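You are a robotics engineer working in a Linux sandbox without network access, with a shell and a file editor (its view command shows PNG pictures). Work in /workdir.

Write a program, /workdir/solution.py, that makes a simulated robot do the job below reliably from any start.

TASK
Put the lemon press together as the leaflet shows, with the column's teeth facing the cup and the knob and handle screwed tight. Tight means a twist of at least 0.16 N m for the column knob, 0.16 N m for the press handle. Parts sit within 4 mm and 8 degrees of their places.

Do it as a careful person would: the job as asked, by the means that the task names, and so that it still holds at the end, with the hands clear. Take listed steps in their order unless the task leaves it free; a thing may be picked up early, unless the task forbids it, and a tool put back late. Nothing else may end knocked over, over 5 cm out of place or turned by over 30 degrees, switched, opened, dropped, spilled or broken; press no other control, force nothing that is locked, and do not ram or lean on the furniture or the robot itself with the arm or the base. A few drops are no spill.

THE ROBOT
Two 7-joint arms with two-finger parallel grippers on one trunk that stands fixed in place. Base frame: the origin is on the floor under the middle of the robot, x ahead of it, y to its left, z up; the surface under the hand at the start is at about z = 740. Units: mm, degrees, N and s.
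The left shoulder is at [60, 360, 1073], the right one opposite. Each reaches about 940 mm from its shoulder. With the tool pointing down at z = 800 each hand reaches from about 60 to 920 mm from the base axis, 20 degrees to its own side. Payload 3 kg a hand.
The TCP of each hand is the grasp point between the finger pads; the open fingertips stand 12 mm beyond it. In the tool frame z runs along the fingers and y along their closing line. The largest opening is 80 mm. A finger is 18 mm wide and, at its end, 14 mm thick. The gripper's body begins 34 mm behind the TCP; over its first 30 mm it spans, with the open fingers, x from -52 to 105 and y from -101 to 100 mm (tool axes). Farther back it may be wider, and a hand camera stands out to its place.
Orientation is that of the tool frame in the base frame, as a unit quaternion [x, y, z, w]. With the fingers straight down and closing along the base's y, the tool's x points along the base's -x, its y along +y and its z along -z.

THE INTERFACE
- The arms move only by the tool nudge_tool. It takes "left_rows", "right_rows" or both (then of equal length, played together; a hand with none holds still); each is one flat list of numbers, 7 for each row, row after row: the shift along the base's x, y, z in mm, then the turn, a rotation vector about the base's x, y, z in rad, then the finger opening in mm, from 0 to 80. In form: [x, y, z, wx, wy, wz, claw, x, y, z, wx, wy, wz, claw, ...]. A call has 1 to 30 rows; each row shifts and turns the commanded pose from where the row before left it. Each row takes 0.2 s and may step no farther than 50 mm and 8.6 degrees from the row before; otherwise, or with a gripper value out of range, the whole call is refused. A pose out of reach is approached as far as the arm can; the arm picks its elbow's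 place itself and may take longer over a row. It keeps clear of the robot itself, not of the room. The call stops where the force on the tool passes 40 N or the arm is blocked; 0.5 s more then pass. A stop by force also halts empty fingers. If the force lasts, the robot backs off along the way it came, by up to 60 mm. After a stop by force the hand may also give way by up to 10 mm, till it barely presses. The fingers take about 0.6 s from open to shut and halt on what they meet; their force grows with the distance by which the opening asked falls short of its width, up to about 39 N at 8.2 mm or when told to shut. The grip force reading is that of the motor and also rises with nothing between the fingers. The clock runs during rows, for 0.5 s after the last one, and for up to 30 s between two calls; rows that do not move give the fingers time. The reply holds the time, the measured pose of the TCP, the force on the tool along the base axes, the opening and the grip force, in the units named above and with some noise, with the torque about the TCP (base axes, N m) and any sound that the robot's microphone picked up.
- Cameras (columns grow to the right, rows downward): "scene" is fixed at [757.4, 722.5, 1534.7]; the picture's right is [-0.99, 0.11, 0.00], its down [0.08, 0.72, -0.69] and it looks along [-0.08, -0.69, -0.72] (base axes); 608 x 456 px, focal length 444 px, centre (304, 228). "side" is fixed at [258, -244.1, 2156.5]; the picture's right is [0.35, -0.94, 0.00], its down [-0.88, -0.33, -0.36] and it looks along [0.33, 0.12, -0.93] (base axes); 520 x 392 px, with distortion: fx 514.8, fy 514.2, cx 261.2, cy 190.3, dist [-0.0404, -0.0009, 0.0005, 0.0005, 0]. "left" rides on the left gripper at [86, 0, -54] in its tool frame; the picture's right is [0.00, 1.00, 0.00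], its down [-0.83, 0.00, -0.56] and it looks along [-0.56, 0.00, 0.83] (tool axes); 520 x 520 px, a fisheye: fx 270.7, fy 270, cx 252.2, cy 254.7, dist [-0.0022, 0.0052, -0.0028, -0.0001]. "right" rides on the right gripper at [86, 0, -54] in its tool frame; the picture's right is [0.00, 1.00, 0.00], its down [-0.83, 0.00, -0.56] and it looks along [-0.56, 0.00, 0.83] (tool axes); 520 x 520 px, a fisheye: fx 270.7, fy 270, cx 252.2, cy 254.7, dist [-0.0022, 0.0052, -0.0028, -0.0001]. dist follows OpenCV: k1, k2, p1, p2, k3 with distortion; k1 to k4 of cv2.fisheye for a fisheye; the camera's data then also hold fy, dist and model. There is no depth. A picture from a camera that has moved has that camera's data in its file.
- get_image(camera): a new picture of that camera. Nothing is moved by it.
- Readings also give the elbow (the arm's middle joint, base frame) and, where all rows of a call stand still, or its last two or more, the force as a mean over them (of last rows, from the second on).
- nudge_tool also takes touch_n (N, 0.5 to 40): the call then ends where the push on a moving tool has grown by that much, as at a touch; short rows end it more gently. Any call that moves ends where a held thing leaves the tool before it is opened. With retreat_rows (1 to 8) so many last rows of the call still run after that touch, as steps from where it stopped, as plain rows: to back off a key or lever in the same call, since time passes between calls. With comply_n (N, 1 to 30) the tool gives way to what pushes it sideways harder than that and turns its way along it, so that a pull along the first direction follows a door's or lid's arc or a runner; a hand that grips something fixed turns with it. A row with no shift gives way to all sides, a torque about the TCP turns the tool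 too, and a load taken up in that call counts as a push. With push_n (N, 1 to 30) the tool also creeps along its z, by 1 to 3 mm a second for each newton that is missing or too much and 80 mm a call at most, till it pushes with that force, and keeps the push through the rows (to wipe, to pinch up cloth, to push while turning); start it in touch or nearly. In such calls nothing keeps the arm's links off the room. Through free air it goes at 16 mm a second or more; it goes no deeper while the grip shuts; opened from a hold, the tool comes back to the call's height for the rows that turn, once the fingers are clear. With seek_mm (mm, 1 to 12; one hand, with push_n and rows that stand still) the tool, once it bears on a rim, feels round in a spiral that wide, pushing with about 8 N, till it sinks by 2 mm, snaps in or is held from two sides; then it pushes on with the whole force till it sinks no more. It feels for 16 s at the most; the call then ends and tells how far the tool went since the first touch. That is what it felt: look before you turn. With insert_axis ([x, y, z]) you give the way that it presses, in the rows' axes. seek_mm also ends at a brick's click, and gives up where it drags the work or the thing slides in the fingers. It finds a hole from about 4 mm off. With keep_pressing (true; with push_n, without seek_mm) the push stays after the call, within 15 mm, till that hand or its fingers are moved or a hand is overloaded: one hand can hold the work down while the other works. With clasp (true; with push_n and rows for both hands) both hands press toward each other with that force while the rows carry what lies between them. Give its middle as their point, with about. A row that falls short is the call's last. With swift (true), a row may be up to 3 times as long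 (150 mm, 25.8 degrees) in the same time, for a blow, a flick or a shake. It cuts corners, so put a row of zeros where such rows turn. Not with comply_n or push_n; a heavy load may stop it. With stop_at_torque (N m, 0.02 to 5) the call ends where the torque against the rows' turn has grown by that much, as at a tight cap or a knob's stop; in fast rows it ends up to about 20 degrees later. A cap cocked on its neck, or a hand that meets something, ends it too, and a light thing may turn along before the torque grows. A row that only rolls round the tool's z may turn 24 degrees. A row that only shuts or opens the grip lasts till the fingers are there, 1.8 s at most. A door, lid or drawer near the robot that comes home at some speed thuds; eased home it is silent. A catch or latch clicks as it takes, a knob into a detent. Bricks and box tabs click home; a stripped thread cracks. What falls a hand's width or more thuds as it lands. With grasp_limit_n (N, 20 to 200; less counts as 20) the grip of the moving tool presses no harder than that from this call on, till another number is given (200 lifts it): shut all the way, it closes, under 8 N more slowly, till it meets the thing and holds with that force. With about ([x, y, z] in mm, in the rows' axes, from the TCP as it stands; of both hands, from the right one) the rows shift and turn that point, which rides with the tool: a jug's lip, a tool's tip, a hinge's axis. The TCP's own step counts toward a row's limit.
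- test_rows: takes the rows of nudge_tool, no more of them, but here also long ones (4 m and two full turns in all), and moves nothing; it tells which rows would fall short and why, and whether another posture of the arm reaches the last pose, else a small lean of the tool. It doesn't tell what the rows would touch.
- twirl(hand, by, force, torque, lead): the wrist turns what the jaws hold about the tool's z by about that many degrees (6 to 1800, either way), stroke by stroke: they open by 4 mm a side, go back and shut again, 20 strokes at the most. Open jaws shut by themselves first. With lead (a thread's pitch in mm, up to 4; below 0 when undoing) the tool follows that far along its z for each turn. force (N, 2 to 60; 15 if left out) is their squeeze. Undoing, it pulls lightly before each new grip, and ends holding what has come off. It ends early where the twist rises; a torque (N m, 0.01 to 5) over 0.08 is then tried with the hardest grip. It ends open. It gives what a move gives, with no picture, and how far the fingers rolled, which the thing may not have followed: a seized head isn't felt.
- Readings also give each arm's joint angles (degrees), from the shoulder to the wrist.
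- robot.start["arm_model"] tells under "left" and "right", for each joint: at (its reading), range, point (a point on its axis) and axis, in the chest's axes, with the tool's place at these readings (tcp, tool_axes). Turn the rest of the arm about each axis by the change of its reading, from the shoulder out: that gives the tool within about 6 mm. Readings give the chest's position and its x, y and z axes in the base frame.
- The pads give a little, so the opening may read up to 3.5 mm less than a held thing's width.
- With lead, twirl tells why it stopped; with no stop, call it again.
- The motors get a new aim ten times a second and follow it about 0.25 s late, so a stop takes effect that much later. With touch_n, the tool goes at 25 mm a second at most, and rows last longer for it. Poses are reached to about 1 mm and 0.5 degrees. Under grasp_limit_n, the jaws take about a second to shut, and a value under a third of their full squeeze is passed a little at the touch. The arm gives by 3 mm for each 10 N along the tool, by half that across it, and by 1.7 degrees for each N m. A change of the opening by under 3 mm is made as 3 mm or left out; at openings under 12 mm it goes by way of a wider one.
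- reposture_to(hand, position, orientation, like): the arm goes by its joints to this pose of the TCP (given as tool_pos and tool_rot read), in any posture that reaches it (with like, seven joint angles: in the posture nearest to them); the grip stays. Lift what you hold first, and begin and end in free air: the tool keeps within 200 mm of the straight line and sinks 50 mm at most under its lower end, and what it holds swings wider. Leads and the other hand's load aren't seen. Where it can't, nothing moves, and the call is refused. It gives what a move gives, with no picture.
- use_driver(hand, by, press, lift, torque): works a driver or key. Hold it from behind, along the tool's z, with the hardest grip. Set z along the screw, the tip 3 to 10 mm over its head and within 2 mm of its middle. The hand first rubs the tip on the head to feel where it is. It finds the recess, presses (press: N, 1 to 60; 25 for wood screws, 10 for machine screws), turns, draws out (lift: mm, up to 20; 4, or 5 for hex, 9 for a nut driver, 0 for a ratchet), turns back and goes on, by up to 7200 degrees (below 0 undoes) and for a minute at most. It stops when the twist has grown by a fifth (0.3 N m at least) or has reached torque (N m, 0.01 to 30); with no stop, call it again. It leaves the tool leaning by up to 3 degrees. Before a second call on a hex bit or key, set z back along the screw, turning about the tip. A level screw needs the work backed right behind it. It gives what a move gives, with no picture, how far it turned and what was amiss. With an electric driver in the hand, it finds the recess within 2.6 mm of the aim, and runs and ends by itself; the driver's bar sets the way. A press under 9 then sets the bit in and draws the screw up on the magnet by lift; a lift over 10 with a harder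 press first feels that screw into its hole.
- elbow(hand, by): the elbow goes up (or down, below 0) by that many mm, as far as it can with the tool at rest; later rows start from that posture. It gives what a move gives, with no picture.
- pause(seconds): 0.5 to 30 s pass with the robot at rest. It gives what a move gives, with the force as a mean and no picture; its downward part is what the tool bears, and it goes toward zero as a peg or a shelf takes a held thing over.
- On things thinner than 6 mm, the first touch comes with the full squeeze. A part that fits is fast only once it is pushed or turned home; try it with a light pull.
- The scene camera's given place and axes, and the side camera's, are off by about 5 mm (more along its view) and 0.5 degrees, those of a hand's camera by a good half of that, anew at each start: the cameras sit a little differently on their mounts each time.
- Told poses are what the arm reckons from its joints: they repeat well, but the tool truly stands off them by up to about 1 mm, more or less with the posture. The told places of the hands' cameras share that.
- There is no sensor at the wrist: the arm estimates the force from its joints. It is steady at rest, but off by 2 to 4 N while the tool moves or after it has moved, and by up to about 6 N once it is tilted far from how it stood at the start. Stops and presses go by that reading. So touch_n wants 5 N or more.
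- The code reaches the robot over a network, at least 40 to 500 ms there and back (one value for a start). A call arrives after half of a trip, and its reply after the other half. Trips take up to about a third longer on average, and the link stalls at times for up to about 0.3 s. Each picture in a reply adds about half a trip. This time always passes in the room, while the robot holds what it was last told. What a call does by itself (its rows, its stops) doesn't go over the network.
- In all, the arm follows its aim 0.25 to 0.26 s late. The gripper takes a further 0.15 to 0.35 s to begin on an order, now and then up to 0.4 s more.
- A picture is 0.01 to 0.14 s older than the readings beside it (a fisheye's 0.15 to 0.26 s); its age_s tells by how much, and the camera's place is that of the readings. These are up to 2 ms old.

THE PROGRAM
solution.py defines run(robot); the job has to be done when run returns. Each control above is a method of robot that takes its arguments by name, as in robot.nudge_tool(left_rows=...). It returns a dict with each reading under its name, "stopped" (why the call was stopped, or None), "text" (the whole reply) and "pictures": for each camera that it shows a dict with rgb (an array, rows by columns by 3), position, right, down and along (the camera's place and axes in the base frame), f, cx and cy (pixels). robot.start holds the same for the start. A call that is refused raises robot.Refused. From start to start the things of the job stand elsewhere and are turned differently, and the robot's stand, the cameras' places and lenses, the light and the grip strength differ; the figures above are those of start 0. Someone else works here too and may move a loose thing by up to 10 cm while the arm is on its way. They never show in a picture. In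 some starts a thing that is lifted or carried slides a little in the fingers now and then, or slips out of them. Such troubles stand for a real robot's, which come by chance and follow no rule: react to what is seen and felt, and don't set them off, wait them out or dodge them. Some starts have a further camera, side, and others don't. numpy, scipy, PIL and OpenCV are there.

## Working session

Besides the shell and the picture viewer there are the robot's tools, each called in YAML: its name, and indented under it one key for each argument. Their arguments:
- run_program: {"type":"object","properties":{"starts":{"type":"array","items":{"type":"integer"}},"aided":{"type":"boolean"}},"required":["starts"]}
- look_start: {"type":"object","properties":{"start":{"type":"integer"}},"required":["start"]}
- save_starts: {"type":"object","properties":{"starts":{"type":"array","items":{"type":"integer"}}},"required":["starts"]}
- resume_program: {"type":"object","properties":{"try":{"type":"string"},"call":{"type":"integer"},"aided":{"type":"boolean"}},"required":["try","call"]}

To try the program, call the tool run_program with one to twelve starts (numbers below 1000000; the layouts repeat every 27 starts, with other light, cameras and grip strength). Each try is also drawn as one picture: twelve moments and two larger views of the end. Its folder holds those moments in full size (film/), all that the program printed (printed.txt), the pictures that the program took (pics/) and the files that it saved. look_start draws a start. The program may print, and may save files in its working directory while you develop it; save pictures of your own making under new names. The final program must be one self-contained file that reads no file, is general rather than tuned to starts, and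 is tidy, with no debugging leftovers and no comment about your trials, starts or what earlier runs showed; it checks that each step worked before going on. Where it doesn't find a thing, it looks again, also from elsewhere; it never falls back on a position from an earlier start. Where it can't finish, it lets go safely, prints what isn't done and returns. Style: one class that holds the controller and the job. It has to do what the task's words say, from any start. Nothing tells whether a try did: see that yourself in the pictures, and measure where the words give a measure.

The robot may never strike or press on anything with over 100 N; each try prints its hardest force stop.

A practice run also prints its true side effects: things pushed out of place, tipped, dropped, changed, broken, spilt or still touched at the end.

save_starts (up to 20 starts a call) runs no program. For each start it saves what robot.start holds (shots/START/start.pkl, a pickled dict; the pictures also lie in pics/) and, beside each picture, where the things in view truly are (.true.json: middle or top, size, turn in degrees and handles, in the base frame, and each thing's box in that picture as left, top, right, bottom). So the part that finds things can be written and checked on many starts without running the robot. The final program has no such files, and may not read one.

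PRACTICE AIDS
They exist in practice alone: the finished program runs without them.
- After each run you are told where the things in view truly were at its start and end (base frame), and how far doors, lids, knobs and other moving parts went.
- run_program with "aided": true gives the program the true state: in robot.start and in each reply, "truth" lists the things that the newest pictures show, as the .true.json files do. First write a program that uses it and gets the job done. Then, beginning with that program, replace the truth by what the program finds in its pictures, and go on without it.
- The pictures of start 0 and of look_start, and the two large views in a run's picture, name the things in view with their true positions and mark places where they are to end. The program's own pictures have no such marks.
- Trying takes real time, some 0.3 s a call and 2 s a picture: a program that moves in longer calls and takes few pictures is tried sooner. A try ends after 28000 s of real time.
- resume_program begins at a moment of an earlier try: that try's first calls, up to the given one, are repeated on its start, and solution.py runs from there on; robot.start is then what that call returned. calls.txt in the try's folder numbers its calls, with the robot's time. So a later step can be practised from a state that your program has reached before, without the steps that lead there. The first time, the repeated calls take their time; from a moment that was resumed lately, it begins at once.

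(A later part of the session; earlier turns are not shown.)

View /workdir/v.png

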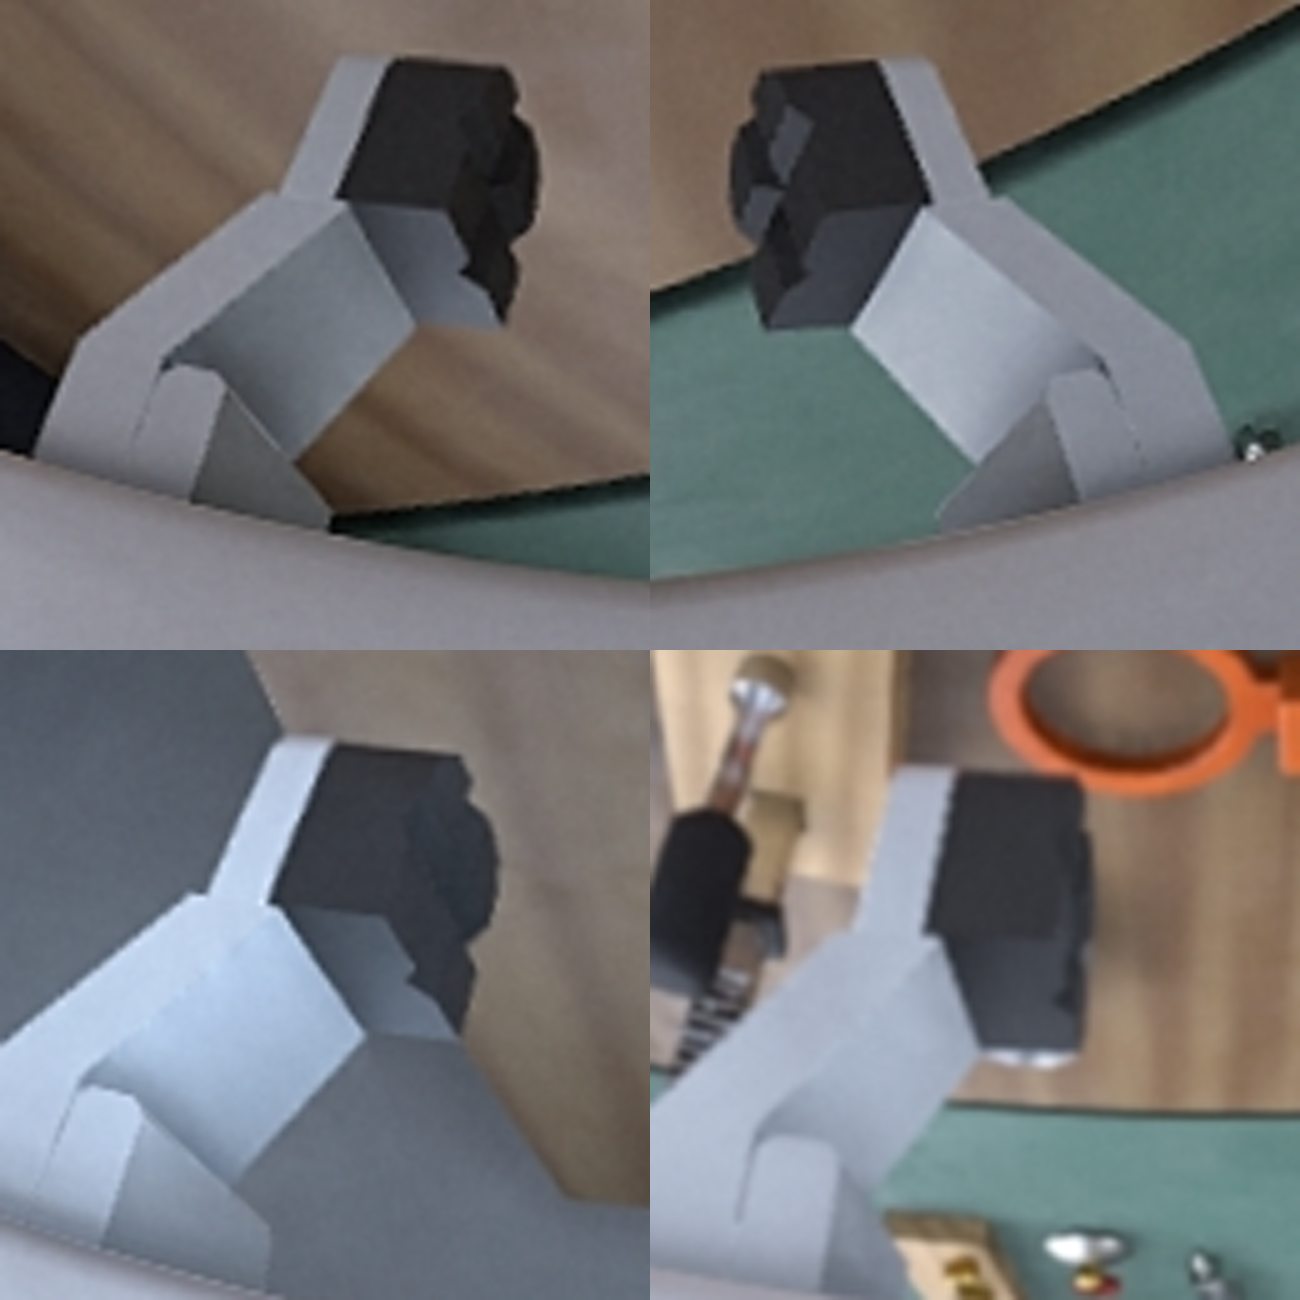

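```bash
cd /workdir && ls && ls dev runs && cat dev/xlib.py dev/alib.py dev/geo.py dev/mont.py
```

```text
dev
pics
runs
shots
solution.py
start0
tab.txt
tools_tab.py
v.png
v2.png
v3.png
dev:
alib.py
e1.py
e2.py
e3.py
e4.py
e5.py
e6.py
e7.py
geo.py
mont.py
orth.py
xlib.py

runs:
002_start1
004_start0
005_start0
006_start4
007_start14
008_start3
009_start3
010_start3
011_start3
import numpy as np, pickle, math, time, os
from scipy.spatial.transform import Rotation as Rot
DOWN=np.diag([-1.,1,-1])
def Rz(d): return Rot.from_euler('z',d,degrees=True).as_matrix()
def Ry(d): return Rot.from_euler('y',d,degrees=True).as_matrix()
def Rx(d): return Rot.from_euler('x',d,degrees=True).as_matrix()
CAM=np.array([86.,0,-54])
class X:
    def __init__(s,robot):
        s.r=robot; s.last=dict(robot.start); s.gap={h:min(80,s.last[h+'_finger_gap']) for h in('left','right')}
        s.n=0; s.truth={}; s.upd(robot.start)
    def upd(s,r):
        s.last.update(r)
        for t in r.get('truth',[]) or []:
            if isinstance(t,dict): s.truth[t['name']]=t
        return r
    def pose(s,h): return np.array(s.last[h+'_tool_pos'],float),Rot.from_quat(s.last[h+'_tool_rot']).as_matrix()
    def st(s,h,tag=''):
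        p,R=s.pose(h); l=s.last
        e=Rot.from_matrix(R@DOWN.T).as_euler('xyz',degrees=True)
        print(f"{tag} t={l['clock']} {h} p={p} rpy={e.round(1)} F={l[h+'_wrist_force']} T={l[h+'_torque']} gap={l[h+'_finger_gap']} gf={l[h+'_grip_force']} q={l[h+'_joint angles']} stop={l['stopped']}")
    def rows(s,h,rows,**k):
        return s.upd(s.r.nudge_tool(**{h+'_rows':[float(v) for r in rows for v in r]},**k))
    def go(s,h,p=None,R=None,gap=None,step=40,astep=8,**k):
        p0,R0=s.pose(h)
        p=p0 if p is None else np.array(p,float); R=R0 if R is None else R
        if gap is not None: s.gap[h]=gap
        w=Rot.from_matrix(R@R0.T).as_rotvec(); d=p-p0
        n=max(1,math.ceil(np.linalg.norm(d)/step),math.ceil(np.degrees(np.linalg.norm(w))/astep))
        rows=[[*(d/n),*(w/n),s.gap[h]]]*n
        while rows:
            r=s.rows(h,rows[:30],**k); rows=rows[30:]
            if r['stopped']: break
        return r
    def by(s,h,d,**k):
        return s.go(h,s.pose(h)[0]+np.array(d,float),**k)
    def grip(s,h,g,**k):
        s.gap[h]=g
        return s.rows(h,[[0]*6+[g]],**k)
    def pic(s,cam,name=None):
        r=s.upd(s.r.get_image(camera=cam)); p=dict(r['pictures'][cam])
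        if cam in('left','right'): p['tool']=s.pose(cam); p['gap']=s.last[cam+'_finger_gap']; p['q']=s.last[cam+'_joint angles']
        p['truth']=r.get('truth'); p['cam']=cam
        pickle.dump(p,open(f'{s.n:03d}_{name or cam}.pkl','wb')); s.n+=1
        return p
    def look(s,h,c,R,name=None):
        s.go(h,np.array(c,float)-R@CAM,R); s.st(h,name or ''); return s.pic(h,name)
OFF={'press foot':(0,45),'ring arm':(0,51),'juice funnel':(-11.5,0),'press head':(-10.5,43.5)}
PARK={'left':[520,400,1080],'right':[520,-400,1080]}
class A(X):
    def frame(s,n):
        t=s.truth[n]; R=Rz(t['yaw']); o=np.array(t['centre'])+R@[*OFF.get(n,(0,0)),0]; o[2]=t['foot_top_z'][0]; return o,t['yaw']
    def yaw(s,h):
        if not hasattr(s,'yw'): s.yw={'left':0,'right':0}
        R=s.pose(h)[1]@DOWN.T; y=np.degrees(np.arctan2(R[1,0],R[0,0])); q=s.last[h+'_joint angles'][6]
        ref=(q-15) if h=='left' else (15-q)
        return y+360*round((ref-y)/360)
    def to(s,h,p,yaw,**k):
        y0=s.yaw(h); p0=s.pose(h)[0]; n=max(1,math.ceil(abs(yaw-y0)/120))
        for i in range(1,n+1): r=s.go(h,p0+(np.array(p)-p0)*i/n,Rz(y0+(yaw-y0)*i/n)@DOWN,**k)
        return r
    def fine(s,h,p,yaw):
        for i in range(4):
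            s.to(h,p,yaw)
            if np.linalg.norm(s.pose(h)[0]-p)<0.5: break
    def up(s,h,z=1060): s.go(h,[*s.pose(h)[0][:2],z],step=25)
    def wrap(s,h,y,sym=360):
        c=-50 if h=='left' else 50
        if sym<360: c=0
        return y+sym*round((c-y)/sym)
    def show(s,n): t=s.truth[n]; print('   ',n,t['centre'],t['yaw'],'tilt',t['tilt'],t['foot_top_z'])
    def pick(s,h,n,loc,ryaw,gap,sym=360,yaw=None,**k):
        o,y=s.frame(n); p=o+Rz(y)@np.array(loc,float); ty=s.wrap(h,y+ryaw,sym) if yaw is None else yaw
        s.up(h); s.to(h,[p[0],p[1],1060],ty,gap=gap); s.fine(h,p+[0,0,50],ty); s.pic(h,'pre_'+n.split()[-1])
        s.go(h,p,Rz(ty)@DOWN,step=8,touch_n=8); s.st(h,'at '+n)
        s.grip(h,0,**k); s.st(h,'grip'); s.pic(h,'grip_'+n.split()[-1])
        s.rel=(Rz(-y)@(s.pose(h)[0]-o),s.yaw(h)-y)
        s.by(h,[0,0,45],step=5); s.upd(s.r.pause(seconds=.6)); s.st(h,'lifted'); s.pic(h,'held_'+n.split()[-1]); s.show(n)
    def side(s,h,n,c):
        o='left' if h=='right' else 'right'; sg=1 if o=='right' else -1
        R=Rz(90*sg)@Ry(-30)@DOWN
        s.look(o,np.array(c)+[0,-sg*300,20],R,'side_'+n)
    def park(s,h): s.up(h,1100); s.to(h,PARK[h],0)
    def place(s,h,n,o,y,hover,depth,free=False,safe=1060,**k):
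        rp,ry=s.rel
        if free: ty=y; y=ty-ry
        else: ty=s.wrap(h,y+ry)
        p=np.array(o,float)+Rz(y)@rp
        s.up(h,safe); s.to(h,[p[0],p[1],safe],ty,step=25); s.fine(h,p+[0,0,hover],ty); s.st(h,'hover'); s.pic(h,'hover_'+n.split()[-1]); s.show(n)
        r=s.go(h,p+[0,0,-depth],Rz(ty)@DOWN,step=3,touch_n=7); s.st(h,f'down aim {p}'); s.pic(h,'down_'+n.split()[-1]); s.show(n)
    def release(s,h,n,extra=12):
        s.grip(h,min(80,s.last[h+'_finger_gap']+extra)); print('   ',[l for l in s.last['text'].split('\n') if 'sound' in l or 'hear' in l]); s.by(h,[0,0,50],step=8); s.pic(h,'rel_'+n.split()[-1]); s.show(n); s.up(h,1100)
import numpy as np, cv2, pickle, glob, sys
from scipy.spatial.transform import Rotation as Rot
sys.path.insert(0,'/workdir/dev'); sys.path.insert(0,'/workdir')
from mont import *
def Rz(d): return Rot.from_euler('z',d,degrees=True).as_matrix()
def proj(p,P):
    M=np.array([p['right'],p['down'],p['along']]); c=(P-p['position'])@M.T
    r=np.hypot(c[...,0],c[...,1])+1e-9; th=np.arctan2(r,c[...,2]); k=p['dist']; t2=th*th
    d=th*(1+t2*(k[0]+t2*(k[1]+t2*(k[2]+t2*k[3]))))/r
    return np.stack([p['f']*c[...,0]*d+p['cx'],p['fy']*c[...,1]*d+p['cy']],-1)
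def rect(p,o,ex,ey,w,h,s=4,grid=10):
    u,v=np.meshgrid((np.arange(w*s)+.5)/s-w/2,h/2-(np.arange(h*s)+.5)/s)
    P=np.array(o,float)+u[...,None]*ex+v[...,None]*ey
    q=proj(p,P).astype(np.float32)
    im=cv2.remap(np.ascontiguousarray(p['rgb'][:,:,::-1]),q[...,0],q[...,1],cv2.INTER_CUBIC)
    ov=im.copy()
    for g in range(-200,201,grid):
        col=(0,255,255) if g==0 else (0,255,0) if g%50==0 else (255,255,255)
        cv2.line(ov,(int((g+w/2)*s),0),(int((g+w/2)*s),h*s),col,1); cv2.line(ov,(0,int((h/2-g)*s)),(w*s,int((h/2-g)*s)),col,1)
    return cv2.addWeighted(im,.75,ov,.25,0)
def top(p,t,z,w,h,s=4):
    R=Rz(t['yaw']); return rect(p,[*t['centre'][:2],z],R[:,0],R[:,1],w,h,s)
def L(run,n): return load(glob.glob(f'/workdir/runs/{run}*/{n:03d}_*.pkl')[0])
import pickle,cv2,numpy as np,glob,sys,os
def load(f): return pickle.load(open(f,'rb'))
def mont(ims,cols,out='v.png'):
    h=max(i.shape[0] for i in ims); w=max(i.shape[1] for i in ims)
    ims=[cv2.copyMakeBorder(i,0,h-i.shape[0],0,w-i.shape[1],0) for i in ims]
    while len(ims)%cols: ims.append(ims[0]*0)
    cv2.imwrite(out,np.vstack([np.hstack(ims[i:i+cols]) for i in range(0,len(ims),cols)]))
def lab(im,t):
    im=np.ascontiguousarray(im); cv2.putText(im,t,(4,16),0,0.5,(0,255,255),1,cv2.LINE_AA); return im
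if __name__=='__main__':
    cols=int(sys.argv[1]); fs=sys.argv[2:]
    mont([lab(load(f)['rgb'][:,:,::-1],os.path.basename(f)) for f in fs],cols)
```

```bash
cd /workdir && cat tab.txt | head -120; cat tools_tab.py; ls start0/pics shots/0 shots/0/pics
```

```text
column knob
   0 [788, 52, 750] [30, 30, 20] 87 0 [740, 760] 
   1 [568, -217, 750] [30, 30, 20] -101 0 [740, 760] 
   2 [652, -113, 750] [30, 30, 20] -173 0 [740, 760] 
   3 [613, -265, 750] [30, 30, 20] 5 0 [740, 760] 
   4 [610, -147, 750] [30, 30, 20] -120 0 [740, 760] 
   5 [828, -305, 750] [30, 30, 20] -112 0 [740, 760] 
   6 [814, -330, 750] [30, 30, 20] 129 0 [740, 760] 
   7 [826, -255, 750] [30, 30, 20] -33 0 [740, 760] 
   8 [818, -377, 750] [30, 30, 20] -87 0 [740, 760] 
   9 [653, -112, 750] [30, 30, 20] 107 0 [740, 760] 
   10 [698, -305, 750] [30, 30, 20] 73 0 [740, 760] 
   11 [818, -307, 750] [30, 30, 20] 71 0 [740, 760] 
   12 [725, -110, 750] [30, 30, 20] 113 0 [740, 760] 
   13 [793, -287, 750] [30, 30, 20] -90 0 [740, 760] 
   14 [811, -267, 750] [30, 30, 20] -94 0 [740, 760] 
   15 [593, 116, 750] [30, 30, 20] -21 0 [740, 760] 
   16 [661, -124, 750] [30, 30, 20] -117 0 [740, 760] 
   17 [683, -243, 750] [30, 30, 20] -57 0 [740, 760] 
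   18 [789, -358, 750] [30, 30, 20] 92 0 [740, 760] 
   19 [609, -60, 750] [30, 30, 20] 116 0 [740, 760] 
   20 [578, -94, 750] [30, 30, 20] 86 0 [740, 760] 
   21 [634, -444, 750] [30, 30, 20] 0 0 [740, 760] 
   22 [629, -223, 750] [30, 30, 20] 138 0 [740, 760] 
   23 [759, -301, 750] [30, 30, 20] -161 0 [740, 760] 
   24 [722, -220, 750] [30, 30, 20] -72 0 [740, 760] 
   25 [817, -319, 750] [30, 30, 20] 23 0 [740, 760] 
   26 [651, -354, 750] [30, 30, 20] -136 0 [740, 760] 
drying block
   1 [838, 357, 764] [150, 80, 48] -93 0 [740, 788] 
   2 [788, 234, 764] [150, 80, 48] -80 0 [740, 788] 
   3 [815, 308, 764] [150, 80, 48] -68 0 [740, 788] 
   4 [765, 312, 764] [150, 80, 48] -102 0 [740, 788] 
   5 [886, 233, 764] [150, 80, 48] -85 0 [740, 788] 
   6 [889, 126, 764] [150, 80, 48] -79 0 [740, 788] 
   7 [819, 230, 764] [150, 80, 48] -104 0 [740, 788] 
   9 [801, 232, 764] [150, 80, 48] -96 0 [740, 788] 
   10 [802, 346, 764] [150, 80, 48] -92 0 [740, 788] 
   11 [788, 319, 764] [150, 80, 48] -70 0 [740, 788] 
   12 [776, 260, 764] [150, 80, 48] -83 0 [740, 788] 
   13 [784, 237, 764] [150, 80, 48] -98 0 [740, 788] 
   14 [879, 339, 764] [150, 80, 48] -55 0 [740, 788] 
   16 [892, 204, 764] [150, 80, 48] -119 0 [740, 788] 
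   17 [786, 293, 764] [150, 80, 48] -95 0 [740, 788] 
   18 [813, 331, 764] [150, 80, 48] -90 0 [740, 788] 
   20 [884, 208, 764] [150, 80, 48] -83 0 [740, 788] 
   21 [799, 281, 764] [150, 80, 48] -76 0 [740, 788] 
   22 [804, 358, 764] [150, 80, 48] -99 0 [740, 788] 
   25 [771, 206, 764] [150, 80, 48] -102 0 [740, 788] 
   26 [835, 331, 764] [150, 80, 48] -103 0 [740, 788] 
fountain lid
   8 [715, 780, 758] [58, 58, 37] -90 0 [740, 777] 
juice cup
   0 [717, 247, 766] [56, 55, 52] 120 0 [740, 792] 
   1 [716, 432, 766] [56, 55, 52] 133 0 [740, 792] 
   2 [720, 401, 766] [56, 55, 52] 66 0 [740, 792] 
   3 [658, 459, 766] [56, 55, 52] 132 0 [740, 792] 
   4 [701, 474, 766] [56, 55, 52] 77 0 [740, 792] 
   5 [716, 322, 766] [56, 55, 52] 99 0 [740, 792] 
   6 [616, 390, 766] [56, 55, 52] -130 0 [740, 792] 
   7 [933, 304, 766] [56, 55, 52] 79 0 [740, 792] 
   8 [839, 419, 766] [56, 55, 52] 62 0 [740, 792] 
   9 [635, -15, 766] [56, 55, 52] -6 0 [740, 792] 
   10 [678, 440, 766] [56, 55, 52] 104 0 [740, 792] 
   11 [725, 501, 766] [56, 55, 52] 86 0 [740, 792] 
   12 [893, 206, 766] [56, 55, 52] 26 0 [740, 792] 
   13 [915, 216, 766] [56, 55, 52] 153 0 [740, 792] 
   14 [814, 487, 766] [56, 55, 52] 170 0 [740, 792] 
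   15 [802, 472, 766] [56, 55, 52] 58 0 [740, 792] 
   16 [827, 407, 766] [56, 55, 52] 22 0 [740, 792] 
   17 [646, 465, 766] [56, 55, 52] -146 0 [740, 792] 
   18 [801, 505, 766] [56, 55, 52] 54 0 [740, 792] 
   19 [717, 510, 766] [56, 55, 52] 21 0 [740, 792] 
   20 [624, 420, 766] [56, 55, 52] 75 0 [740, 792] 
   21 [625, 435, 766] [56, 55, 52] 109 0 [740, 792] 
   22 [919, 387, 766] [56, 55, 52] -31 0 [740, 792] 
   23 [745, 462, 766] [56, 55, 52] -81 0 [740, 792] 
   24 [618, 342, 766] [56, 55, 52] -110 0 [740, 792] 
   25 [575, 376, 766] [56, 55, 52] -2 0 [740, 792] 
   26 [685, 423, 766] [56, 55, 52] 171 0 [740, 792] 
juice funnel
   0 [686, -394, 764] [105, 82, 48] -154 0 [740, 788] 
   1 [666, -376, 764] [105, 82, 48] 150 0 [740, 788] 
   2 [723, -384, 764] [105, 82, 48] -80 0 [740, 788] 
   3 [719, -317, 764] [105, 82, 48] -50 0 [740, 788] 
   4 [678, -299, 764] [105, 82, 48] 152 0 [740, 788] 
   5 [646, -416, 764] [105, 82, 48] 24 0 [740, 788] 
   6 [668, -392, 764] [105, 82, 48] -58 0 [740, 788] 
   7 [768, -383, 764] [105, 82, 48] -84 0 [740, 788] 
   8 [679, -381, 764] [105, 82, 48] 18 0 [740, 788] 
   9 [802, -331, 764] [105, 82, 48] -146 0 [740, 788] 
   10 [728, -156, 764] [105, 82, 48] -3 0 [740, 788] 
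   11 [667, -337, 764] [105, 82, 48] 154 0 [740, 788] 
   12 [660, -370, 764] [105, 82, 48] -3 0 [740, 788] 
   13 [657, -393, 764] [105, 82, 48] -101 0 [740, 788] 
   14 [688, -341, 764] [105, 82, 48] -148 0 [740, 788] 
   15 [641, -291, 764] [105, 82, 48] 37 0 [740, 788] 
   16 [663, -433, 764] [105, 82, 48] -25 0 [740, 788] 
   17 [692, -388, 764] [105, 82, 48] 70 0 [740, 788] 
   18 [642, -288, 764] [105, 82, 48] 84 0 [740, 788] 
   19 [763, -333, 764] [105, 82, 48] 7 0 [740, 788] 
   20 [704, -297, 764] [105, 82, 48] 165 0 [740, 788] 
   21 [736, -497, 764] [105, 82, 48] -39 0 [740, 788] 
   22 [699, -330, 764] [105, 82, 48] 141 0 [740, 788] 
   23 [642, -358, 764] [105, 82, 48] 98 0 [740, 788] 
   24 [704, -313, 764] [105, 82, 48] 25 0 [740, 788] 
   25 [717, -430, 764] [105, 82, 48] 32 0 [740, 788] 
   26 [775, -360, 764] [105, 82, 48] 47 0 [740, 788] 
press foot
   0 [658, -35, 776] [120, 170, 72] 79 0 [740, 812] 
   1 [770, 86, 776] [120, 170, 72] -86 0 [740, 812] 
   2 [696, 22, 776] [120, 170, 72] 17 0 [740, 812] 
   3 [709, 59, 776] [120, 170, 72] -106 0 [740, 812] 
   4 [690, 76, 776] [120, 170, 72] -27 0 [740, 812] 
   5 [715, -33, 776] [120, 170, 72] -93 0 [740, 812] 
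   6 [702, -1, 776] [120, 170, 72] -103 0 [740, 812] 
   7 [725, 9, 776] [120, 170, 72] -2 0 [740, 812] 
   8 [658, 16, 776] [120, 170, 72] -144 0 [740, 812] 
   9 [866, 55, 776] [120, 170, 72] 108 0 [740, 812] 
   10 [916, 148, 776] [120, 170, 72] 109 0 [740, 812] 
import json,glob,pickle
def truth(s):
    T={}
    for f in glob.glob(f'shots/{s}/pics/*.true.json'):
        for t in json.load(open(f))['things']: T[t['name']]=t
    return T
if __name__=='__main__':
  names=set()
  for s in range(27): names|=set(truth(s))
  for n in sorted(names):
    print(n)
    for s in range(27):
        t=truth(s).get(n)
        if t: print('  ',s,t['centre'],t['size'],t['yaw'],t['tilt'],t['foot_top_z'],{k:v for k,v in t.items() if k not in('name','centre','size','yaw','tilt','foot_top_z','box')} or '')
shots/0:
pics
start.pkl

shots/0/pics:
000_left.json
000_left.png
000_left.true.json
000_right.json
000_right.png
000_right.true.json
000_scene.json
000_scene.png
000_scene.true.json
000_side.json
000_side.png
000_side.true.json

start0/pics:
000_left.json
000_left.png
000_right.json
000_right.png
000_scene.json
000_scene.png
000_side.json
000_side.png
```

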